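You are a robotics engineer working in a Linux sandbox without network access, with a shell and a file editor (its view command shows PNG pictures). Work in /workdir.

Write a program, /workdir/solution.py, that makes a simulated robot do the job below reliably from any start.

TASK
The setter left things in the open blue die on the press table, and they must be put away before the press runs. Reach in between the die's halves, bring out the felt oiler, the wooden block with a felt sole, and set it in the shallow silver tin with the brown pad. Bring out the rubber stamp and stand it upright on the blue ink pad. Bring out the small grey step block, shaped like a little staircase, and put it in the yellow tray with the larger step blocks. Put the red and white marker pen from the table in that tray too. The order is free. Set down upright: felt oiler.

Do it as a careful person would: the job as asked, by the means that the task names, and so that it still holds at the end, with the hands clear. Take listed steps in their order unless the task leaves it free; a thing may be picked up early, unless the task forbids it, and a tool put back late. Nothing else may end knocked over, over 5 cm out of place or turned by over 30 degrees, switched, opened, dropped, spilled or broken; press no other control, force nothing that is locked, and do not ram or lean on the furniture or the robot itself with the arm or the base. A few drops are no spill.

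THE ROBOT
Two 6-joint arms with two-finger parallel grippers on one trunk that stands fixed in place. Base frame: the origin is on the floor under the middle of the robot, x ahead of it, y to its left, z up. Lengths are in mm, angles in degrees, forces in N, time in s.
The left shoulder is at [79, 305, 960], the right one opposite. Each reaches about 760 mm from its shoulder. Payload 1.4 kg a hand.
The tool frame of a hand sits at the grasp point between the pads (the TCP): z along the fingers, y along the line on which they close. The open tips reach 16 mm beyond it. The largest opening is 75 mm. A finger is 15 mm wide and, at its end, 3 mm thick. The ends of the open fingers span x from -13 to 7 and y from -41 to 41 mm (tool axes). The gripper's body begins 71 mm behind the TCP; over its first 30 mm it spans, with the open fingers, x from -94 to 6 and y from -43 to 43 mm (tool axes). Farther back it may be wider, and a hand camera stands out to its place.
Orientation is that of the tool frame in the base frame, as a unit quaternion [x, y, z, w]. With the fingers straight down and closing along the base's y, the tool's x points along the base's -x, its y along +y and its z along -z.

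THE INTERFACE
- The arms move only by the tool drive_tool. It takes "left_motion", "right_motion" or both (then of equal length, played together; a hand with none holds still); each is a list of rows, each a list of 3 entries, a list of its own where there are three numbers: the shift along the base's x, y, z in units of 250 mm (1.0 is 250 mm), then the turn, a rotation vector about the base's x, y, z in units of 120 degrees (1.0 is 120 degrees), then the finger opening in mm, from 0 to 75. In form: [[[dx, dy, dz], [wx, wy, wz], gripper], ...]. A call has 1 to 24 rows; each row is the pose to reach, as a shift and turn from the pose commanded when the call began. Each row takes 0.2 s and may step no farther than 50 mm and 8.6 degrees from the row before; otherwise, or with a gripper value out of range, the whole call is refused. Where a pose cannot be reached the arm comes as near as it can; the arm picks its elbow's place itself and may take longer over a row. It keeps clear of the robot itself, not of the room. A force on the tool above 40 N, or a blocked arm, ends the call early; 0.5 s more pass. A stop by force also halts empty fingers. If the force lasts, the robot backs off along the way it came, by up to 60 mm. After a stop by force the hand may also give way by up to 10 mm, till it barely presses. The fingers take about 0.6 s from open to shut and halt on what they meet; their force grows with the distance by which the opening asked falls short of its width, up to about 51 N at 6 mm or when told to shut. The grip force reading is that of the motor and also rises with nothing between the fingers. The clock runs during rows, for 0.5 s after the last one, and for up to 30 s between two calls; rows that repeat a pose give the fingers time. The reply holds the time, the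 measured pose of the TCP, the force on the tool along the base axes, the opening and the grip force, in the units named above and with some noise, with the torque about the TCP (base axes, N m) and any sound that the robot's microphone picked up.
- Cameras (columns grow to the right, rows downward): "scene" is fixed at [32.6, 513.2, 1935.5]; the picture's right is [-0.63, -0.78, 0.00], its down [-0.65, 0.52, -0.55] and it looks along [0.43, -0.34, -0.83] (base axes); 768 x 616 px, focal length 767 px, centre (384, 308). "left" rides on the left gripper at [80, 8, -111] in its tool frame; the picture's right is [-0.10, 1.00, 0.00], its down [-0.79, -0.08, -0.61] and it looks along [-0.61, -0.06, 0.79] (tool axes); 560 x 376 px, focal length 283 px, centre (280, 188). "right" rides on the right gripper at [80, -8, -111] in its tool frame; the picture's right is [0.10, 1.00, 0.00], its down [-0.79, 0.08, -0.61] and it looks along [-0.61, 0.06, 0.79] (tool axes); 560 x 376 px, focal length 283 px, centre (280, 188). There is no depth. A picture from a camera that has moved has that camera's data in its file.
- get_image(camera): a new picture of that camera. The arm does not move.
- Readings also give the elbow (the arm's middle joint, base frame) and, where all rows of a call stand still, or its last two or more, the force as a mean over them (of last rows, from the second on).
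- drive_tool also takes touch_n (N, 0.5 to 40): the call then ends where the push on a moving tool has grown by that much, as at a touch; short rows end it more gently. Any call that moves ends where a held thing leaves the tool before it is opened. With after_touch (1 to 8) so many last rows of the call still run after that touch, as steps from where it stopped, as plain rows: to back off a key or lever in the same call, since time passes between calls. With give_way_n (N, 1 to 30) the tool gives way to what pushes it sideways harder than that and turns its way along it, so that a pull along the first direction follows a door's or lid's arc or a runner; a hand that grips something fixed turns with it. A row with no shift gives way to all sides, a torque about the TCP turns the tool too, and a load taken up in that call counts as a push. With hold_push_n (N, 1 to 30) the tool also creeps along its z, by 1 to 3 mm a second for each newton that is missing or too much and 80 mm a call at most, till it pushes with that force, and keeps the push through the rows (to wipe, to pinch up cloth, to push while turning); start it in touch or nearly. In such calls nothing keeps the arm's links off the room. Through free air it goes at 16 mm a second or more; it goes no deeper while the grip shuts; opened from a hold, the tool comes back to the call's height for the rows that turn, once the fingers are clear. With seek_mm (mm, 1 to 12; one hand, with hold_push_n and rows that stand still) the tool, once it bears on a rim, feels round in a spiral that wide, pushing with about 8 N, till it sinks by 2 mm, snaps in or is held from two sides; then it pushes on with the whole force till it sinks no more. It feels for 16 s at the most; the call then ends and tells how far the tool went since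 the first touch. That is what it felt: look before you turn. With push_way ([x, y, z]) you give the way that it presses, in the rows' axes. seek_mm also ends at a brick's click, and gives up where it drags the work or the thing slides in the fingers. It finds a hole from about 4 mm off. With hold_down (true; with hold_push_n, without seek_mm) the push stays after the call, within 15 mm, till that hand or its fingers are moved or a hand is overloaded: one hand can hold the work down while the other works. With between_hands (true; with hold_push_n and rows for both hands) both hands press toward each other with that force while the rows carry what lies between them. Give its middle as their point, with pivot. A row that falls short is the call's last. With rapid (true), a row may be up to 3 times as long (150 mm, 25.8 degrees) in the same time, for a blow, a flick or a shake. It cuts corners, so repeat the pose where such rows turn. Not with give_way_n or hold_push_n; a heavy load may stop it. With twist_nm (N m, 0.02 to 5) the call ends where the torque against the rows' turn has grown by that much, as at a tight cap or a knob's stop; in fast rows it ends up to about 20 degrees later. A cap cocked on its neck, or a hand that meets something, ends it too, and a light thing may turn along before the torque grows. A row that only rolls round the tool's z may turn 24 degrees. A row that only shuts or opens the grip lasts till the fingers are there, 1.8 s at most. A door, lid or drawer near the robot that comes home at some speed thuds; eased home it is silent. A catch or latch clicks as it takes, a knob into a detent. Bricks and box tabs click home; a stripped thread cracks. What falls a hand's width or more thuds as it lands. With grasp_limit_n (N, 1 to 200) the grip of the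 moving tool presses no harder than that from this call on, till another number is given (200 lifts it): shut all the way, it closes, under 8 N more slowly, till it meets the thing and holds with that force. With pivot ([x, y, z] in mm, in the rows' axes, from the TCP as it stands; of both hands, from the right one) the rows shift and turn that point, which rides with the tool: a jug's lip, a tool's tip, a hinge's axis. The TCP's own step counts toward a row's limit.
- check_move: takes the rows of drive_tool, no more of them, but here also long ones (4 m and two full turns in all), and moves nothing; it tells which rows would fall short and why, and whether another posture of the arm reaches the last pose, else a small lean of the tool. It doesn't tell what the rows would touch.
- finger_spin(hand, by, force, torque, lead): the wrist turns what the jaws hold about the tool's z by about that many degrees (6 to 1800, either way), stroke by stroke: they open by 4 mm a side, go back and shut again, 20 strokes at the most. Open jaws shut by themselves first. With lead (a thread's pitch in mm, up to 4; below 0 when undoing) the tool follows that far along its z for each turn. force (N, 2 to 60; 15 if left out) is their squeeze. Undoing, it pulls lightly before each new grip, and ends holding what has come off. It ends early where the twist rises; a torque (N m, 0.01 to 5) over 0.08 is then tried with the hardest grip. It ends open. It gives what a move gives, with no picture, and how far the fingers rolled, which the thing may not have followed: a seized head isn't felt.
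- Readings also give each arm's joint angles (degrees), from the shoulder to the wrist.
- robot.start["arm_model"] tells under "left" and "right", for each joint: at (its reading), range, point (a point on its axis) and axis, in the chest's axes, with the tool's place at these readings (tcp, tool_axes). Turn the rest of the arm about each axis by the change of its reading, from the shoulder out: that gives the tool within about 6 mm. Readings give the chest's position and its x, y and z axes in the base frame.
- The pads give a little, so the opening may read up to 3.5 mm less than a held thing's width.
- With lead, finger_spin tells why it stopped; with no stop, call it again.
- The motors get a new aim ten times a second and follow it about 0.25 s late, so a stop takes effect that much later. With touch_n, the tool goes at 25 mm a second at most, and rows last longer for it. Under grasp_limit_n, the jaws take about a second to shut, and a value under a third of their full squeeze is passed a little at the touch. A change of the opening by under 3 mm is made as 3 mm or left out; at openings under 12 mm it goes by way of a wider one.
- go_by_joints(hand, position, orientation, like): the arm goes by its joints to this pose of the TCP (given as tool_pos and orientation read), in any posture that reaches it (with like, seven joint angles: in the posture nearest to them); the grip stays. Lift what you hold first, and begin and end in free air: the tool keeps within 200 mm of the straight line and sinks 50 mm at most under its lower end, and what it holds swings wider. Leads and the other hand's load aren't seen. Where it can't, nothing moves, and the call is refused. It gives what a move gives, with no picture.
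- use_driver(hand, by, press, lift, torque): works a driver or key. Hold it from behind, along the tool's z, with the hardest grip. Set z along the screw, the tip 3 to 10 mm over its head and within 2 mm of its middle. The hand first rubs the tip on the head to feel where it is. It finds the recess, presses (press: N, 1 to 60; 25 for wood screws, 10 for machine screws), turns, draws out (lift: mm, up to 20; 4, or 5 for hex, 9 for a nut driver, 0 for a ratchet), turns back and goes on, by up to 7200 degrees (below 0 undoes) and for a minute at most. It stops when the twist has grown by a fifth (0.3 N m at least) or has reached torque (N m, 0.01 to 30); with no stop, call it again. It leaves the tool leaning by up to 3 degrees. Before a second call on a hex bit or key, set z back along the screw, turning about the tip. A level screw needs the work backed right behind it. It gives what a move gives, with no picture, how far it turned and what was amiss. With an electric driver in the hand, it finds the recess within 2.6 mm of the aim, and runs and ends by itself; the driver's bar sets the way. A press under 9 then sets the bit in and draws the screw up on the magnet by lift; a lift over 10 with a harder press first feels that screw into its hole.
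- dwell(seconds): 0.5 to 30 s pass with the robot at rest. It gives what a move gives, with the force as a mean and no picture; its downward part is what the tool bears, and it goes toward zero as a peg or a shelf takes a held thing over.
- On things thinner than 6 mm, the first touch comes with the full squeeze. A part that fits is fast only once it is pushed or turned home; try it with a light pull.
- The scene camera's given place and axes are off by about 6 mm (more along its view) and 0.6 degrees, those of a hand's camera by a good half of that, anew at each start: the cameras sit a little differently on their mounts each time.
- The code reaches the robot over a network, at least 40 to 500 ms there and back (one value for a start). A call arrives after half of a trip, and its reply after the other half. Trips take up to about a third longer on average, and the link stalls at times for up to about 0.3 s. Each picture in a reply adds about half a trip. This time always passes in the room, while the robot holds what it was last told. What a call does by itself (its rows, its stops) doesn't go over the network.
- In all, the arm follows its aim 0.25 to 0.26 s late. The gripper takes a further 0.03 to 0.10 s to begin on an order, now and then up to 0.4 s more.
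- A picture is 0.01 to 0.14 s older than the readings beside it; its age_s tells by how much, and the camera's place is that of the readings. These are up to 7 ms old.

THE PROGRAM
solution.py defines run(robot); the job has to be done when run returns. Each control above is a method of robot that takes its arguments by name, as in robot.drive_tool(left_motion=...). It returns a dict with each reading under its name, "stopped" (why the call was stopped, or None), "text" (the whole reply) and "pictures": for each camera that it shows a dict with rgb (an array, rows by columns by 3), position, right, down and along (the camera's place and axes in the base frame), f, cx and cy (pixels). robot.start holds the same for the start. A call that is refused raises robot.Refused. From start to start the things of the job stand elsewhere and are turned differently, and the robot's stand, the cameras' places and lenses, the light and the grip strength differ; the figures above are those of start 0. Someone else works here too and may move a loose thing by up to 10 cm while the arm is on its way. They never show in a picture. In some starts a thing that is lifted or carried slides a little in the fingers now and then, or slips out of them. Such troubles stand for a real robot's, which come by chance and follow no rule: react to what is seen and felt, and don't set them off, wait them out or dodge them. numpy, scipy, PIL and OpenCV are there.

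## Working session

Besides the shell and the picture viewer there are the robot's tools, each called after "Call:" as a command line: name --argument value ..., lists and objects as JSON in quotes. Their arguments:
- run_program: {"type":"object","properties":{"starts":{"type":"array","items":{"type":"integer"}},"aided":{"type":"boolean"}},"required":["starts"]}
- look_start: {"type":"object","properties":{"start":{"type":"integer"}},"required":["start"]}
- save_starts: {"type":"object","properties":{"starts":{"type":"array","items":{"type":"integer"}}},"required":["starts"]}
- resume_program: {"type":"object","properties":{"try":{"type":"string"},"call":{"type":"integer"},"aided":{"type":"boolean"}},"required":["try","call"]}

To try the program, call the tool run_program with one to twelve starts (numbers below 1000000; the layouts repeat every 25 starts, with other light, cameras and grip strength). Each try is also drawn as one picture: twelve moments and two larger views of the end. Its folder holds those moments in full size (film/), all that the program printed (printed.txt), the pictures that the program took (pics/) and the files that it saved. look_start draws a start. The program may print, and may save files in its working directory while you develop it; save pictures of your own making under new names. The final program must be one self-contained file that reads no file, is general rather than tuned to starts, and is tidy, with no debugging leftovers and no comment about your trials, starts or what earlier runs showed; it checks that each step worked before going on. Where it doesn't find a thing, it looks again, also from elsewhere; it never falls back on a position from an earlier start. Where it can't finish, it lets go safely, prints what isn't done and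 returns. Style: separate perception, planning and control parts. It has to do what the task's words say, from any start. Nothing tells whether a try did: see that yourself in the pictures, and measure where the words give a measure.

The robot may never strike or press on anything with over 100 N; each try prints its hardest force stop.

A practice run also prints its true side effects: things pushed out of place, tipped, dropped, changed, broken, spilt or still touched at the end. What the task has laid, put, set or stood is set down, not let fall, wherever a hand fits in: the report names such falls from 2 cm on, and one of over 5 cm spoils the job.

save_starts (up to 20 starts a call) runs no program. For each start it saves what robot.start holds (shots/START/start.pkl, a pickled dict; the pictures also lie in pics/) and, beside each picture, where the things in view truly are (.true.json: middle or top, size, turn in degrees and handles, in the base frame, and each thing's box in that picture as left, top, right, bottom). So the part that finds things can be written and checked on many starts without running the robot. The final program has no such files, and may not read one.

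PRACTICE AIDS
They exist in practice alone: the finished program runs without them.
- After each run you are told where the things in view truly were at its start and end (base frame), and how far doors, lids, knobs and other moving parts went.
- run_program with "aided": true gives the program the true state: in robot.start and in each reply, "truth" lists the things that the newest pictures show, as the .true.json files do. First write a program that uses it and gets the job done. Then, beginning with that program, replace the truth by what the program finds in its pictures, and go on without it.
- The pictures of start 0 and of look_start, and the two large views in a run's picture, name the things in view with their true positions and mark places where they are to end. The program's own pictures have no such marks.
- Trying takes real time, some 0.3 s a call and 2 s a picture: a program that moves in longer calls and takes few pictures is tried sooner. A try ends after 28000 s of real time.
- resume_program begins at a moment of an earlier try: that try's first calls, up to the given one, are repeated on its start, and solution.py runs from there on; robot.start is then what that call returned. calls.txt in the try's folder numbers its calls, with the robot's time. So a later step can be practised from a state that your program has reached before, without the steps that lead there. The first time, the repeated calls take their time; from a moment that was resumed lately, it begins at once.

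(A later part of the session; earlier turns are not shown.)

```bash
cd /workdir; wc -l src/*.py dev/*.py; cat src/00_head.py src/10_geometry.py src/20_models.py
```

```text
    11 src/00_head.py
   256 src/10_geometry.py
   202 src/20_models.py
    76 src/30_kinematics.py
   316 src/40_perception.py
   147 src/45_search.py
   214 src/47_eyes.py
   289 src/50_planning.py
   162 src/60_control.py
   348 src/70_task.py
    20 dev/b2.py
    10 dev/b3.py
    13 dev/b4.py
    66 dev/ba.py
    43 dev/bb.py
    47 dev/bench.py
    87 dev/bundle.py
    14 dev/bz.py
    32 dev/cal.py
    67 dev/calib.py
    44 dev/ctl.py
    51 dev/debug.py
    17 dev/e1.py
    26 dev/e2.py
    14 dev/e3.py
    28 dev/e4.py
     6 dev/ed.py
    25 dev/ed2.py
    32 dev/fing.py
    43 dev/kin.py
     6 dev/lib.py
    17 dev/mont.py
    31 dev/ov.py
    50 dev/rp.py
    12 dev/sc.py
    27 dev/st.py
    16 dev/t.py
    30 dev/tp.py
    19 dev/tri.py
    26 dev/ts.py
    22 dev/up.py
    29 dev/util.py
    28 dev/vw.py
    21 dev/zoom.py
  3040 total
import contextlib
import heapq
import itertools
from collections import namedtuple

import cv2
import numpy as np
from scipy.linalg import block_diag
from scipy.spatial import ConvexHull
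from scipy.spatial.transform import Rotation

# ----------------------------------------------------------------------------
# Geometry: poses, convex solids and the bodies made of them (mm, degrees)
# ----------------------------------------------------------------------------

AHEAD, LEFT, UP = np.eye(3)
LAYERS = ("edge cosine", "edge sine", "tan", "yellow", "red", "blue", "teal",
          "grey", "white", "black", "busy", "plain")


def turn(vector):
    """The rotation matrix of a rotation vector."""
    return cv2.Rodrigues(np.radians(np.asarray(vector, float)))[0]


def turn_vector(matrix):
    """The rotation vector of a rotation matrix."""
    return np.degrees(Rotation.from_matrix(np.array(matrix)).as_rotvec())


def turns(axis, angles):
    """The rotation matrices for many angles about one axis."""
    cross = np.cross(np.eye(3), axis)
    angles = np.radians(angles)[..., None, None]
    return np.eye(3) + np.sin(angles) * cross + (1 - np.cos(angles)) * (cross @ cross)


def angle_about(axis, start, end):
    """The turn about the axis that brings the direction start to end."""
    flat = (start * end).sum(-1) - (start @ axis) * (end @ axis)
    return np.degrees(np.arctan2(np.cross(start, end) @ axis, flat))


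def rotated(matrices, vectors):
    return (matrices @ vectors[..., None])[..., 0]


def about_z(angle):
    return turns(UP, angle)


def unit(vector):
    return vector / np.maximum(np.linalg.norm(vector, axis=-1, keepdims=True), 1e-9)


def heading(vector):
    return float(np.degrees(np.arctan2(vector[1], vector[0])))


def wrapped(angle, period=360.0):
    return (angle + period / 2) % period - period / 2


def ramp(value, low, high):
    return np.clip((value - low) / (high - low), 0, 1)


def grid(*axes):
    """All combinations of the given values, one in each row."""
    return np.stack(np.meshgrid(*axes, indexing="ij"), -1).reshape(-1, len(axes)).astype(float)


class Pose:
    """A place p and an orientation R, or whole arrays of them."""

    def __init__(self, p=(0, 0, 0), R=np.eye(3)):
        p, R = np.asarray(p, float), np.asarray(R, float)
        many = np.broadcast_shapes(p.shape[:-1], R.shape[:-2])
        self.p, self.R = np.broadcast_to(p, many + (3,)), np.broadcast_to(R, many + (3, 3))

    @staticmethod
    def joined(poses):
        return Pose(np.vstack([pose.p.reshape(-1, 3) for pose in poses]),
                    np.vstack([pose.R.reshape(-1, 3, 3) for pose in poses]))

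    def __len__(self):
        return len(self.p)

    def __getitem__(self, index):
        return Pose(self.p[index], self.R[index])

    def __matmul__(self, other):
        return Pose(self.p + rotated(self.R, other.p), self.R @ other.R)

    def inverse(self):
        back = self.R.swapaxes(-1, -2)
        return Pose(-rotated(back, self.p), back)

    def outward(self, points):
        points = np.asarray(points, float)
        if points.ndim == 1:
            return rotated(self.R, points) + self.p
        return points @ self.R.swapaxes(-1, -2) + self.p[..., None, :]

    def inward(self, points):
        return (np.asarray(points, float) - self.p) @ self.R

    def shifted(self, shift):
        return Pose(self.p + shift, self.R)

    def offset(self, other):
        """The shift and the turn that lead from this pose to the other."""
        return other.p - self.p, turn_vector(other.R @ self.R.T)

    def apart(self, other):
        """The distance and the angle between this pose and the other."""
        return tuple(np.linalg.norm(part, axis=-1) for part in self.offset(other))


class Solid:
    """A convex part with the name of its paint (None: it is not looked for)."""

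    def __init__(self, points, paint=None, creases=False):
        points = np.asarray(points, float)
        hull = ConvexHull(points)
        self.points, self.paint, self.creases = points[hull.vertices], paint, creases
        self.low, self.high = points.min(0), points.max(0)
        self.middle = (self.low + self.high) / 2
        self.radius = np.linalg.norm(self.points - self.middle, axis=1).max()
        planes = np.unique(hull.equations.round(5) + 0.0, axis=0).astype(np.float32)
        self.normals, self.offsets = planes[:, :3].copy(), planes[:, 3:].copy()
        ends, sides = [], []
        for face, (corners, neighbours) in enumerate(zip(hull.simplices, hull.neighbors)):
            for k, other in enumerate(neighbours):
                pair = hull.equations[[face, other], :3]
                if other > face and pair[0] @ pair[1] < 0.9999:
                    ends.append(points[np.delete(corners, k)])
                    sides.append(pair)
        self.edge_ends, self.edge_sides = np.array(ends), np.array(sides)

    def distance(self, points):
        """A lower bound of each point's distance from the solid; below 0 inside it."""
        return (self.normals @ points.T + self.offsets).max(0)

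    def entry(self, eye, points, swell=0.0):
        """The share of the way from the eye to each point at which the solid is met."""
        start = self.normals @ eye[:, None] + self.offsets - swell
        rate = self.normals @ (points - eye).T
        rate[np.abs(rate) < 1e-9] = 1e-9
        share = -start / rate
        enter = np.where(rate < 0, share, 0.0).max(0).clip(0)
        leave = np.where(rate > 0, share, np.inf).min(0)
        return np.where(enter < leave, enter, np.inf)


def box(x, y, z, paint=None, bevel=0.0, creases=False):
    """A box between the given limits, with rounded edges if bevel is given."""
    low, high = np.sort(np.array([x, y, z], float), axis=1).T
    signs = grid((-1, 1), (-1, 1), (-1, 1))
    corners = (low + high) / 2 + signs * ((high - low) / 2 - bevel)
    if bevel:
        ways = unit(grid((0, 1), (0, 1), (0, 1))[1:])
        corners = (corners[:, None] + bevel * signs[:, None] * ways).reshape(-1, 3)
    return Solid(corners, paint, creases)


def lathe(profile, paint=None, at=(0, 0, 0), axis=2, sides=16):
    """A solid of revolution from (place along the axis, radius) pairs."""
    angles = np.arange(sides) * 2 * np.pi / sides
    points = np.array([(r * np.cos(a), r * np.sin(a), h) for h, r in profile for a in angles])
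    return Solid(np.roll(points, (axis + 1) % 3, axis=1) + at, paint)


def walls(foot, top, height, thickness, paint, corner):
    """The walls and corner posts of an open box; foot and top are its outer half sizes."""
    spans = np.c_[np.subtract(foot, corner + 1), np.add(top, 1)]
    solids = [box(x * spans[0], y * spans[1], np.add(height, (-1, 1))) for x, y in grid((-1, 1), (-1, 1))]
    for axis, sign in itertools.product((0, 1), (-1, 1)):
        points = []
        for half, z in ((foot, height[0]), (top, height[1])):
            for inset, end in itertools.product((0, thickness), (-1, 1)):
                point = [0, 0, z]
                point[axis] = sign * (half[axis] - inset)
                point[1 - axis] = end * (half[1 - axis] - corner)
                points.append(point)
        solids.append(Solid(points, paint))
    return solids


class Shape:
    """A rigid set of solids, with points spread along the edges of the painted ones."""

    def __init__(self, name, solids, spacing=2.0):
        self.name, self.solids = name, solids
        self.corners = np.vstack([solid.points for solid in solids])
        self.middle = (self.corners.min(0) + self.corners.max(0)) / 2
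        self.radius = np.linalg.norm(self.corners - self.middle, axis=1).max()
        marks = []
        for solid in (solid for solid in solids if solid.paint):
            for (start, end), sides in zip(solid.edge_ends, solid.edge_sides):
                count = max(1, round(np.linalg.norm(end - start) / spacing))
                marks += [(start + (k + 0.5) / count * (end - start), unit(end - start), sides,
                           solid.middle, LAYERS.index(solid.paint), solid.creases) for k in range(count)]
        if marks:
            columns = [np.array(column) for column in zip(*marks)]
            self.points, self.tangents, self.sides, self.cores, self.layers, self.creases = columns
            self.seams = self._find_seams()

    def _find_seams(self):
        """Which points of edges lie where two solids meet flush; they keep their outer side only."""
        def inside(first, second):
            probes = self.points + first * self.sides[:, 0] + second * self.sides[:, 1]
            return np.any([solid.distance(probes) < 0 for solid in self.solids], axis=0)

        seams = self.creases & (inside(0.4, -0.4) | inside(-0.4, 0.4)) & ~inside(0.4, 0.4)
        self.sides[seams] = self.sides[seams, inside(0.4, -0.4)[seams].astype(int)][:, None]
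        return seams


class Body:
    """A shape at a pose."""

    def __init__(self, shape, pose):
        self.shape, self.pose = shape, pose

    @property
    def middle(self):
        return self.pose.outward(self.shape.middle)

    @property
    def corners(self):
        return self.pose.outward(self.shape.corners)

    @property
    def cores(self):
        return self.pose.outward([solid.middle for solid in self.shape.solids])

    def distance(self, points, beyond=60.0):
        """How far each point is from the body, up to the given limit."""
        def box_distance(low, high):
            return np.maximum(np.float32(low)[:, None] - local, local - np.float32(high)[:, None]).max(0)

        gaps = np.full(len(points), beyond, np.float32)
        local = np.float32(self.pose.R.T) @ np.float32(points).T - np.float32(self.pose.p @ self.pose.R)[:, None]
        near = np.flatnonzero(box_distance(self.shape.corners.min(0), self.shape.corners.max(0)) < beyond)
        if len(near):
            local, least = np.take(local, near, axis=1), gaps[near]
            low, high = local.min(1) - beyond, local.max(1) + beyond
            for solid in self.shape.solids:
                if (solid.low < high).all() and (solid.high > low).all():
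                    close = np.flatnonzero(box_distance(solid.low, solid.high) < least)
                    least[close] = np.minimum(least[close], solid.distance(np.take(local, close, axis=1).T))
            gaps[near] = least
        return gaps

    def entry(self, eye, points, swell=0.0):
        """The share of the way from the eye to each point at which the body is met."""
        eye, points = self.pose.inward(eye), self.pose.inward(points)
        ways = unit(points - eye)
        shares = np.full(len(points), np.inf)
        for solid in self.shape.solids:
            offset = solid.middle - eye
            near = offset @ offset - (ways @ offset) ** 2 < (solid.radius + 2 * abs(swell)) ** 2
            if near.any():
                shares[near] = np.minimum(shares[near], solid.entry(eye, points[near], swell))
        return shares


# ----------------------------------------------------------------------------
# Models: the shapes of the press, the loose things and the hand
# ----------------------------------------------------------------------------

TABLE_HEIGHT = 900.0
TABLE_EDGE = -303.0
DIE_HEIGHT = 210.0
SLOTS = (-780, -592, -404, -214, 152, 340, 528, 716)
SLOT_WIDTH = 28.0
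FULL_OPENING = 75.0


def press_shape():
    """The press; its origin is on the table, under the front face of the die."""
    solids = [
        box((TABLE_EDGE, 700), (-1100, 1100), (-600, 0)),
        box((TABLE_EDGE, TABLE_EDGE + 0.5), (-800, 800), (-0.5, 0), "plain"),
        box((TABLE_EDGE - 35, TABLE_EDGE), (-1100, 1100), (-600, -60)),
        box((-12, 480), (-360, 300), (0, 20)),
        box((5, 455), (-178, 210), (20, 120)),
        box((0, 460), (-250, 250), (120, 159), "teal", creases=True),
        box((55.5, 405), (-183, 183), (159, DIE_HEIGHT), "plain", creases=True),
        box((108, 356), (-64, 64), (388, 447.5), "plain", creases=True),
        box((0, 460), (-250, 250), (448, 486), "teal", creases=True),
        box((-72, 600), (-600, 600), (486, 1000)),
        box((-5, 60), (280, 465), (0, 75)),
    ]
    solids += [box((TABLE_EDGE + 2, -15), (y - SLOT_WIDTH / 2, y + SLOT_WIDTH / 2), (-1, 0.2),
                   "black") for y in SLOTS]
    for side in (-1, 1):
        solids += [
            box((5, 56), (side * 67, side * 140), (159, 208.3), "teal", creases=True),
            box((108, 356), (side * 64, side * 130.5), (388, 447.5), "teal", creases=True),
            lathe([(159, 26), (197, 26), (208, 17)], "plain", (34.5, side * 207.5, 0)),
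            lathe([(349, 16.4), (400, 16.4), (448, 14)], "plain", (35, side * 207.5, 0)),
            lathe([(349, 15), (400, 15), (448, 13)], "plain", (425, side * 207.5, 0)),
            box((81, 92), (side * 143, side * 153), (210, 220)),
        ]
    return Shape("press", solids, spacing=4.0)


def stand_shape():
    """The robot's own base plate and its camera pole."""
    return Shape("stand", [box((-120, 150), (-430, 430), (800, 893)),
                           box((-160, 10), (-50, 50), (893, 1600))])


def hand_shape(gap, mirror):
    """What the hand's camera sees of its gripper; mirror is 1 on the left, -1 on the right."""
    solids = [box((-94, 6), (-46, 46), (-101, -70)),
              box((-4, 6), (mirror * (gap / 2 - 36), mirror * (gap / 2 + 24)), (-72, -63))]
    tip = [(6, 0, 16), (6, 2, 15), (-1, 0, 16), (-1, 2, 15)]
    knee = [(9, 0, -12), (6, 8, -12), (-21, 0, -12), (-21, 8, -12)]
    root = [(15, 0, -66), (6, 25, -50), (6, 25, -66), (-58, 0, -66), (-58, 25, -66)]
    solids += [Solid((np.array(part) + (0, gap / 2, 0)) * (1, side, 1))
               for side in (-1, 1) for part in (tip + knee, knee + root)]
    return Shape("hand", solids)


# the edges of the open left gripper that its camera sees
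FINGER_LINES = np.array([
    [(-3.6, -36.5, 11.7), (-44.2, -36.5, -46.0)], [(-4.6, 36.3, 12.6), (-40.2, 37.5, -31.1)],
    [(6.5, -40.0, 14.4), (5.2, -46.1, -12.4)], [(5.6, 40.1, 13.8), (5.6, 44.1, -8.9)],
    [(5.3, -46.9, -14.3), (5.8, -61.0, -49.0)], [(5.4, 45.1, -12.4), (5.9, 58.3, -45.0)],
    [(5.1, -37.7, 9.5), (5.2, -42.4, -60.4)], [(5.3, 38.9, 9.6), (5.4, 40.9, -60.4)],
    [(5.6, -63.0, -61.2), (-12.0, -59.8, -67.7)], [(5.8, 6.5, -63.5), (5.5, 26.3, -63.3)],
])


def hand_balls(gap):
    """Balls (x, y, z, radius) that fill the hand and its camera, in the tool frame."""
    rows = ((14, 2, -3), (5, 2.5, -12), (-5, 3.5, -24), (-17, 5, -38),
            (-30, 7, -52), (-44, 10, -70), (-59, 12, -82))
    balls = [(x, side * (gap / 2 + r), z, r) for z, r, far in rows for side in (-1, 1)
             for x in np.linspace(7 - r, far, 2 + int(-far / 22))]
    balls += [(x, y, -90, 21) for x in (-14, -44, -74) for y in (-26, 0, 26)]
    balls += [(-44, 0, z, 31) for z in (-125, -165)]
    balls += [(x, 0, -120, 12) for x in (0, 20, 40, 60)]
    return np.array(balls + [(88, side * 8, -122, 22) for side in (-1, 1)], float)


def stairs(length, height, paint):
    tread, rise = length / 6, height / 5
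    return [box((k * tread - length / 2, length / 2), (-16, 16), (k * rise, (k + 1) * rise),
                paint, creases=True) for k in range(5)]


def pinches(point, axis, step=5.0):
    """Tool poses at a point that close along the axis, from all the way round."""
    axis = unit(np.array(axis, float))
    ahead = unit(np.cross(axis, np.cross(-UP, axis)))
    first = np.array([np.c_[np.cross(way, ahead), way, ahead] for way in (axis, -axis)])
    return Pose.joined([Pose(point, turns(axis, np.arange(0, 360, step)) @ R) for R in first])


def side_pinches(point, axis):
    """Finely graded, shallow grips from the side, for a thing at the end of the arm's reach."""
    poses = pinches(point, axis, 2.5)
    return poses[np.abs(poses.R[:, 2, 2]) < 0.2] @ Pose((0, 0, -5))


def low_pinches(along, lean, radius, opening):
    """Grips across a rod that lies along x, with the lower fingertip just on the table."""
    poses = pinches((along, 0, radius), turns(AHEAD, lean)[1])
    poses = poses[poses.R[:, 2, 2] < -0.75]
    tips = hand_balls(opening)[:8]
    sunk = (tips[:, 3] - poses.outward(tips[:, :3])[..., 2]).max(1) + 1
    return poses.shifted((sunk / poses.R[:, 2, 2])[:, None] * poses.R[..., 2])


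class Kind(Shape):
    """A loose thing: its shape, the ways it can lie and the ways it can be gripped.

    key is the paint, if any, that gives its first solid away. soles are the directions that
    can point down, each with the turn after which the thing looks the same again.
    grips are tool poses, each set with the width there and a cost; play is how much
    wider the fingers open to take it.
    """

    def __init__(self, name, solids, key, soles, grips=(), play=36.0, squeeze=40.0):
        super().__init__(name, solids)
        self.key, self.play, self.squeeze = key, play, squeeze
        self.rests = [(self.resting_on(sole), period) for sole, period in soles]
        skin = np.vstack([self.corners, self.points])
        self.skin = skin[np.unique(skin // 9, axis=0, return_index=True)[1]]
        if grips:
            grips = [(poses[self.fitting(poses, width)], width, cost) for poses, width, cost in grips]
            self.grips = Pose.joined([grip[0] for grip in grips])
            self.widths, self.grip_costs = (
                np.concatenate([[grip[k]] * len(grip[0]) for grip in grips]) for k in (1, 2))

    def opening(self, width):
        return min(FULL_OPENING, width + self.play)

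    def fitting(self, poses, width):
        """Which tool poses keep the open hand clear of the thing itself."""
        balls = hand_balls(self.opening(width))
        gaps = Body(self, Pose()).distance(poses.outward(balls[:, :3]).reshape(-1, 3))
        return (gaps.reshape(len(poses), -1) - balls[:, 3]).min(1) > 3

    def resting_on(self, sole):
        """The pose in which the thing lies on the origin with that direction down."""
        sole = unit(np.array(sole, float))
        axis = unit(np.cross(sole, -UP)) if abs(sole[2]) < 1 else AHEAD
        R = turns(axis, np.degrees(np.arccos(-sole[2])))
        return Pose([*-(R @ self.middle)[:2], -(self.corners @ R[2]).min()], R)


DOWN = (0, 0, -1)
PRESS = press_shape()
STAND = Body(stand_shape(), Pose())
OILER = Kind(
    "felt oiler",
    [box((-30, 30), (-22.5, 22.5), (0, 18.3), "tan", 3),
     box((-30, 30), (-22.5, 22.5), (18.3, 46), "tan", 4)],
    "tan", [(DOWN, 180), ((0, 1, 0), 360), ((1, 0, 0), 360), ((0, 0, 1), 180)],
    [grip for axis, width, cost in ((AHEAD, 60, 2), (LEFT, 45, 0)) for grip in (
        (pinches((0, 0, 30), axis), width, cost), (side_pinches((0, 0, 33), axis), width, cost + 2))])
STAMP = Kind(
    "rubber stamp",
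    [lathe([(32, 6), (55, 15.4), (62, 16.5), (68, 15.3), (74, 10.5), (77.5, 3)], "tan"),
     lathe([(12, 8.6), (42, 7.2)], "tan"),
     box((-30.5, 30.5), (-15.5, 15.5), (4, 16), "tan", creases=True),
     box((-29, 29), (-14, 14), (0, 6), "plain")],
    "tan", [(DOWN, 180), ((0, 1, 0), 360), ((1, 0, 0.31), 360)],
    [(pinches((0, 0, 58), about_z(angle)[0]), 32, 0) for angle in range(0, 180, 15)]
    + [(side_pinches((0, 0, 61), about_z(angle)[0]), 32, 2) for angle in range(0, 180, 5)])
BLOCK = Kind(
    "small step block", stairs(51, 34, "plain"), None,
    [(DOWN, 360), ((0, 1, 0), 360), ((0, -1, 0), 360), ((1, 0, 0), 360), ((-0.8, 0, 1), 360)],
    [(pinches((8.5, across, 24), (1, 0, 0), 3), 34, 3 + abs(across) / 3) for across in (-7, 0, 7)]
    + [(pinches((8, 0, 18), (0, 1, 0)), 32, 0)], squeeze=200.0)
PEN = Kind(
    "marker pen",
    [lathe([(20, 10), (64, 10), (67.5, 8)], "red", (0, 0, 9), axis=0),
     lathe([(-60, 9), (20, 9)], "white", (0, 0, 9), axis=0),
     lathe([(-67.5, 8.5), (-60, 8.5)], "red", (0, 0, 9), axis=0)],
    "red", [(DOWN, 360)],
    [(low_pinches(along, lean, 9, 38), 18, (lean / 10) ** 2 + abs(along) / 10)
     for lean in range(-30, 31, 5) for along in (-30, -15, 0, 15, 30)],
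    play=20.0, squeeze=30.0)
TIN = Kind(
    "oil tin",
    [box((-56.4, 56.4), (-40.8, 40.8), (0, 10.5), "tan"),
     *walls((60, 45), (60, 45), (0, 16), 2, "plain", 8)],
    "tan", [(DOWN, 180)])
INK_PAD = Kind(
    "ink pad",
    [box((-48, 48), (-29, 29), (13, 14), "blue"),
     box((-55, 55), (-36, 36), (0, 13), "plain"),
     box((-55, 55), (37, 108), (0, 9), "plain")],
    "blue", [(DOWN, 360)])
TRAY = Kind(
    "yellow tray",
    [box((-76, 76), (-106, 106), (0, 4)),
     *walls((77, 107), (80, 110), (0, 75), 4, "yellow", 10)],
    "yellow", [(DOWN, 180)])
LARGE_BLOCK = Kind("large step block", stairs(60, 40, "grey"), "grey", [(DOWN, 360)])
CARRIED = (PEN, BLOCK, OILER, STAMP)
LOOSE = (TRAY, INK_PAD, TIN, PEN, OILER, STAMP, BLOCK)
```

```bash
cd /workdir; cat src/40_perception.py
```

```text
# ----------------------------------------------------------------------------
# Perception: laying the models' outlines over the pictures
# ----------------------------------------------------------------------------

# hue, the saturations over which the paint fades in and out, and its width
HUES = {
    "tan": (70, (0.10, 0.22), (0.62, 0.80), 0.08),
    "yellow": (80, (0.42, 0.65), (3, 4), 0.18),
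    "red": (32, (0.20, 0.40), (3, 4), 0.15),
    "blue": (246, (0.18, 0.33), (3, 4), 0.08),
    "teal": (217, (0.08, 0.20), (0.45, 0.60), 0.07),
}
CHROMA = np.float32([[1, -1, 0], [1, 1, -2]]).T / np.float32([2, 6]) ** 0.5
BLURS = (6.0, 3.0, 1.5)


def blurred(image, sigma):
    return cv2.GaussianBlur(image, (0, 0), sigma)


class Guess:
    """A pose with the ways in which it may be off.

    Each twist is a shift and a turn; value tells how much of each is applied.
    """

    def __init__(self, pose, twists=(), covariance=()):
        self.start, self.twists = pose, np.reshape(twists, (-1, 6))
        self.covariance = np.reshape(covariance, (len(self.twists),) * 2)
        self.value = np.zeros(len(self.twists))

    @staticmethod
    def around(pose, spreads, axes=np.eye(3)):
        """Free along and about the given axes, by the six spreads that are not 0."""
        spreads = np.array(spreads, float)
        free = spreads > 0
        return Guess(pose, np.kron(np.eye(2), axes.T)[free], np.diag(spreads[free] ** 2))

    @property
    def pose(self):
        twist = self.value @ self.twists
        return Pose(self.start.p + twist[:3], turn(twist[3:]) @ self.start.R)

    def motion(self, points):
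        """How the points move with each freedom: points by 3 by freedoms."""
        arms = np.radians(points - self.pose.p)[:, None]
        return (self.twists[:, :3] + np.cross(self.twists[:, 3:], arms)).swapaxes(1, 2)


class Picture:
    """An image with its camera, its edges and a likelihood map for each paint."""

    def __init__(self, shot):
        self.f, self.centre = shot["f"], np.array([shot["cx"], shot["cy"]]) - 0.5
        self.size = np.array(shot["rgb"].shape[1::-1])
        self.camera = Pose(shot["position"], np.array([shot[k] for k in ("right", "down", "along")]).T)
        self.blind = np.zeros(self.size[::-1], np.uint8)
        logs = blurred(np.log(shot["rgb"].astype(np.float32) + 8), 0.7)
        light, chroma = logs.mean(2), logs @ CHROMA
        some = chroma[::4, ::4].reshape(-1, 2)
        chroma -= np.median(some[np.argsort((some ** 2).sum(1))[:len(some) // 2]], axis=0)
        self.tones = np.dstack([light, 1.5 * chroma])
        self.glare = cv2.erode(light, np.ones((2, 2), np.uint8)) > 5.3
        self.layers = self._layers(light, blurred(chroma, 0.8))
        self._soft = {}

    def _layers(self, light, chroma):
        dx, dy = (cv2.Sobel(self.tones, -1, *order, scale=1 / 8) for order in ((1, 0), (0, 1)))
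        xx, yy, xy = (dx * dx).sum(2), (dy * dy).sum(2), (dx * dy).sum(2)
        self.grain = max(0.012, 1.5 * np.median(xx + yy) ** 0.5)
        power = xx + yy + self.grain ** 2
        layers = [(xx - yy) / power, 2 * xy / power]
        for hue, rise, fall, width in HUES.values():
            along, off = np.moveaxis(chroma @ about_z(hue)[:2, :2].astype(np.float32), 2, 0)
            layers.append(ramp(along, *rise) * (1 - ramp(along, *fall))
                          * np.exp(-0.5 * (off / width) ** 2))
        grey = 1 - ramp(np.linalg.norm(chroma, axis=2), 0.2, 0.45)
        small = cv2.resize(light, None, fx=0.125, fy=0.125, interpolation=cv2.INTER_AREA)
        lighter = light - cv2.resize(blurred(small, 4), tuple(self.size))
        layers += [grey * (1 - ramp(light, 5.35, 5.5)), grey * ramp(lighter, 0.15, 0.5),
                   ramp(-lighter, 0.2, 0.7), np.hypot(*layers[:2]), 0 * grey]
        return np.array(layers, np.float32)

    def project(self, points):
        local = self.camera.inward(points)
        return self.centre + self.f * local[..., :2] / np.maximum(local[..., 2:], 1e-3)

    def depth(self, points):
        return self.camera.inward(points)[..., 2]

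    def ray(self, pixel):
        return self.camera.R @ np.r_[(np.asarray(pixel) - self.centre) / self.f, 1]

    def shows(self, points):
        """Which points lie in the picture, outside the part that the robot covers."""
        pixels = self.project(points)
        inside = ((pixels > 3) & (pixels < self.size - 4)).all(-1) & (self.depth(points) > 30)
        column, row = pixels[inside].round().astype(int).T
        inside[inside] = self.blind[row, column] == 0
        return inside

    def glares(self, points):
        """Which points lie in a part of the picture that is washed out."""
        column, row = self.project(points).round().clip(0, self.size - 1).astype(int).T
        return self.glare[row, column]

    def cover(self, points, margin):
        """Ignore the part of the picture that the hull of the points covers."""
        hull = cv2.convexHull(self.project(points).clip(-3000, 3000).astype(np.int32))
        cv2.fillConvexPoly(self.blind, hull, 1)
        cv2.polylines(self.blind, [hull], True, 1, 2 * margin + 1)
        self._soft = {}

    def read(self, layers, pixels, blur=0.0):
        """The values of the given layers at the pixels; 0 beyond the picture."""
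        if blur not in self._soft:
            soft = self.layers * (self.blind == 0)
            soft = np.array([blurred(layer, blur) for layer in soft]) if blur else soft
            self._soft[blur] = np.pad(soft, ((0, 0), (1, 1), (1, 1))).ravel()
        width, height = self.size + 2
        column = (pixels[..., 0] + 1.5).clip(0, width - 1).astype(np.int32)
        row = (pixels[..., 1] + 1.5).clip(0, height - 1).astype(np.int32)
        return self._soft[blur][(layers * height + row) * width + column]

    def hidden(self, points, bodies):
        hidden = np.zeros(len(points), bool)
        for body in bodies:
            rest = np.flatnonzero(~hidden)
            hidden[rest] = body.entry(self.camera.p, points[rest], -0.35) < 1
        return hidden


class Outline:
    """Points on the visible edges of a shape, in its own frame.

    cores are points on the inner side of the edges, rim tells the silhouette from
    the creases and the faint seams, and share is the part of the whole outline that is in view.
    """

    def __init__(self, guess, points, tangents, cores, paints, rim, seams=False, share=1.0):
        self.guess, self.points, self.tangents, self.cores = guess, points, tangents, cores
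        self.paints, self.rim, self.seams, self.share = paints, rim, seams, share

    def __len__(self):
        return len(self.points)

    @staticmethod
    def of_shape(picture, shape, guess, screens=(), most=300):
        pose = guess.pose
        facing = (shape.sides * (pose.inward(picture.camera.p) - shape.points)[:, None]).sum(2) > 0
        rim = facing[:, 0] != facing[:, 1]
        near = picture.depth(pose.outward(shape.points)) < 1.3 * picture.f
        chosen = np.flatnonzero(rim | (shape.creases & facing.all(1) & (near | ~shape.seams)))
        points = pose.outward(shape.points[chosen])
        own = ~picture.hidden(points, [Body(shape, pose)])
        chosen, points = chosen[own], points[own]
        seen = picture.shows(points)
        seen[seen] = ~picture.hidden(points[seen] + 3 * UP, screens)
        tops = rim & (facing & (shape.sides @ pose.R[2] > 0.999)).any(1)
        clear = seen & ~(tops[chosen] & picture.glares(points))
        chosen, pixels = chosen[clear], picture.project(points[clear])
        for cell in (2, 3, 4, 6, 8, 12, 16):
            kept = np.unique((pixels // cell) @ (1, 4096), return_index=True)[1]
            if len(kept) <= most:
                break
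        chosen = chosen[kept]
        return Outline(guess, shape.points[chosen], shape.tangents[chosen], shape.cores[chosen],
                       shape.layers[chosen], rim[chosen], shape.seams[chosen],
                       seen.mean() if len(seen) else 0.0)

    @staticmethod
    def of_lines(lines, count=20):
        shares = np.linspace(0, 1, count)[:, None, None]
        points = (lines[:, 0] + shares * (lines[:, 1] - lines[:, 0])).reshape(-1, 3)
        tangents = np.tile(unit(lines[:, 1] - lines[:, 0]), (count, 1))
        return Outline(Guess(Pose()), points, tangents, points,
                       np.full(len(points), LAYERS.index("plain")), np.zeros(len(points), bool))

    def drawn(self, picture):
        """The points in the room, their pixels, the outward normals and the cores' pixels."""
        pose = self.guess.pose
        points = pose.outward(self.points)
        pixels, cores = picture.project(points), picture.project(pose.outward(self.cores))
        normals = unit(picture.project(points + self.tangents @ pose.R.T) - pixels)[:, ::-1] * (-1, 1)
        normals[((pixels - cores) * normals).sum(1) < 0] *= -1
        return points, pixels, normals, cores

    def probes(self, picture, blur):
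        """Where to read which layer, and with what weight, to tell how well it lies."""
        _, pixels, normals, cores = self.drawn(picture)
        room = ((pixels - cores) * normals).sum(1, keepdims=True)
        inside = pixels - normals * np.minimum(1 + blur, room)
        nx, ny = normals.T
        zero = np.zeros(len(self), int)
        return (np.array([zero, zero + 1, self.paints, self.paints, self.paints]),
                np.array([pixels, pixels, inside, (pixels + cores) / 2, pixels + normals * (1 + blur)]),
                np.array([nx * nx - ny * ny, 2 * nx * ny, zero + 0.4, zero + 0.3, self.rim * -0.6]))

    def contrast(self, picture):
        """From 0 to 1: how much of the outline lies on edges."""
        if len(self) < 12:
            return 0.0
        layers, pixels, weights = self.probes(picture, 1.5)
        normals = self.drawn(picture)[2]
        edges = np.max([(picture.read(layers[:2], pixels[:2] + step * normals) * weights[:2]).sum(0)
                        for step in (-0.8, 0, 0.8)], axis=0).clip(0)
        return float(np.average(edges, weights=1.0 + self.rim - 0.6 * self.seams))

    def quality(self, picture):
        """The same, less if the paints are wrong; glare or a label may hide a third of each."""
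        painted = self.paints != LAYERS.index("plain")
        if not painted.any():
            return self.contrast(picture)
        layers, pixels, _ = self.probes(picture, 1.5)
        found = picture.read(layers[2:4], pixels[2:4]).mean(0)
        for paint in np.unique(self.paints):
            chosen = self.paints == paint
            found[chosen] = np.sort(found[chosen])[chosen.sum() // 3:].mean()
        return self.contrast(picture) * float(0.2 + 0.8 * ramp(found[painted].mean(), 0, 0.7))


class Fit:
    """Moves a camera and some outlines, each within its freedoms, onto a picture's edges."""

    def __init__(self, picture, camera, outlines):
        self.picture, self.camera = picture, camera
        self.outlines = [outline for outline in outlines if len(outline)]
        self.guesses = [camera] + [outline.guess for outline in self.outlines]
        self.ends = np.cumsum([len(guess.value) for guess in self.guesses])
        self.prior = np.linalg.inv(block_diag(*[guess.covariance for guess in self.guesses]))

    @property
    def value(self):
        return np.concatenate([guess.value for guess in self.guesses])

    @value.setter
    def value(self, value):
        for guess, part in zip(self.guesses, np.split(value, self.ends[:-1])):
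            guess.value = part
        self.picture.camera = self.camera.pose

    def _linearised(self):
        """Pixels, normals, pixels per mm, and how the pixels move with the freedoms."""
        picture, parts = self.picture, []
        for k, outline in enumerate(self.outlines):
            points, pixels, normals, _ = outline.drawn(picture)
            motion = np.zeros((len(points), 3, self.ends[-1]))
            motion[..., :self.ends[0]] = -self.camera.motion(points)
            motion[..., self.ends[k]:self.ends[k + 1]] = outline.guess.motion(points)
            scale, axes = picture.f / picture.depth(points), picture.camera.R.T
            lens = axes[:2] - ((pixels - picture.centre) / picture.f)[..., None] * axes[2]
            parts.append((pixels, normals, scale, scale[:, None, None] * lens @ motion))
        return [np.concatenate(column) for column in zip(*parts)]

    def coarse(self, blurs=BLURS, most=4000):
        """Scatter trial poses over the blurred picture and keep the best; gives its score."""
        random = np.random.default_rng(0)
        start = self.value
        _, normals, _, slopes = self._linearised()
        across = (normals[..., None] * slopes).sum(1)
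        sharpness = across.T @ across / len(across)
        best, earlier = start[None], self.prior
        for blur in blurs:
            layers, pixels, weights = (np.concatenate(column, axis=1) for column in zip(
                *[outline.probes(self.picture, blur) for outline in self.outlines]))
            later = self.prior + sharpness / blur ** 2
            for information in (earlier, later):
                cells = np.sqrt(np.linalg.det(later) / np.linalg.det(information))
                count = int(np.clip(12 * cells, most / 16, most))
                noise = random.normal(size=(count, len(start))) @ np.linalg.inv(
                    np.linalg.cholesky(information))
                trials = np.vstack([best, best[np.arange(count) % len(best)] + noise])
                moves = np.float32(slopes @ (trials - start).T).transpose(2, 0, 1)
                read = self.picture.read(layers, np.float32(pixels) + moves[:, None], blur)
                scores = (read * np.float32(weights)).sum((1, 2)) / len(normals)
                scores -= 0.002 * ((trials @ self.prior) * trials).sum(1)
                best = trials[np.argsort(-scores)[:8]]
            earlier = later
        self.value = best[0]
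        return scores.max()

    def _edges(self, pixels, normals, reach):
        """The likeliest edge across each outline point, and how clear it is."""
        picture, steps = self.picture, np.arange(-reach - 1, reach + 1.01, 0.5)
        line = pixels[:, None] + steps[:, None] * normals[:, None]
        tones = np.mean([cv2.remap(picture.tones, np.float32(line + side * normals[:, None, ::-1] * (-1, 1)),
                                   None, cv2.INTER_LINEAR, borderMode=cv2.BORDER_REPLICATE)
                         for side in (-1.5, 0, 1.5)], axis=0)
        slope = np.linalg.norm(tones[:, 2:] - tones[:, :-2], axis=2)
        before, peak, after = slope[:, :-2], slope[:, 1:-1], slope[:, 2:]
        steps, line = steps[2:-2], line[:, 2:-2]
        paints, rim = (np.concatenate([getattr(outline, name) for outline in self.outlines])[:, None]
                       for name in ("paints", "rim"))
        border = (picture.read(paints, line - 2 * normals[:, None])
                  - picture.read(paints, line + 2 * normals[:, None])).clip(0) * rim
        clarity = (peak >= np.maximum(before, after)) * peak / (peak + 3 * picture.grain) * (1 + 2 * border)
        at = np.arange(len(pixels)), (clarity * np.exp(-(steps / reach) ** 2)).argmax(1)
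        bend = np.minimum(before[at] - 2 * peak[at] + after[at], -1e-6)
        offsets = steps[at[1]] + (0.25 * (before[at] - after[at]) / bend).clip(-0.5, 0.5)
        return pixels + offsets[:, None] * normals, clarity[at]

    def fine(self, reaches=(5, 4, 3, 2)):
        """Pull the outlines onto the nearest edges; gives the covariance that is left."""
        for reach in reaches:
            edges, clarity = self._edges(*self._linearised()[:2], reach)
            for _ in range(2):
                pixels, normals, scale, slopes = self._linearised()
                misses = ((edges - pixels) * normals).sum(1)
                across = (normals[..., None] * slopes).sum(1)
                weights = clarity / (1 + (3 * misses / reach) ** 2) / (4 + 2 * scale ** 2)
                information = self.prior + across.T @ (across * weights[:, None])
                self.value = self.value + np.linalg.solve(
                    information, across.T @ (weights * misses) - self.prior @ self.value)
        return np.linalg.inv(information)
```

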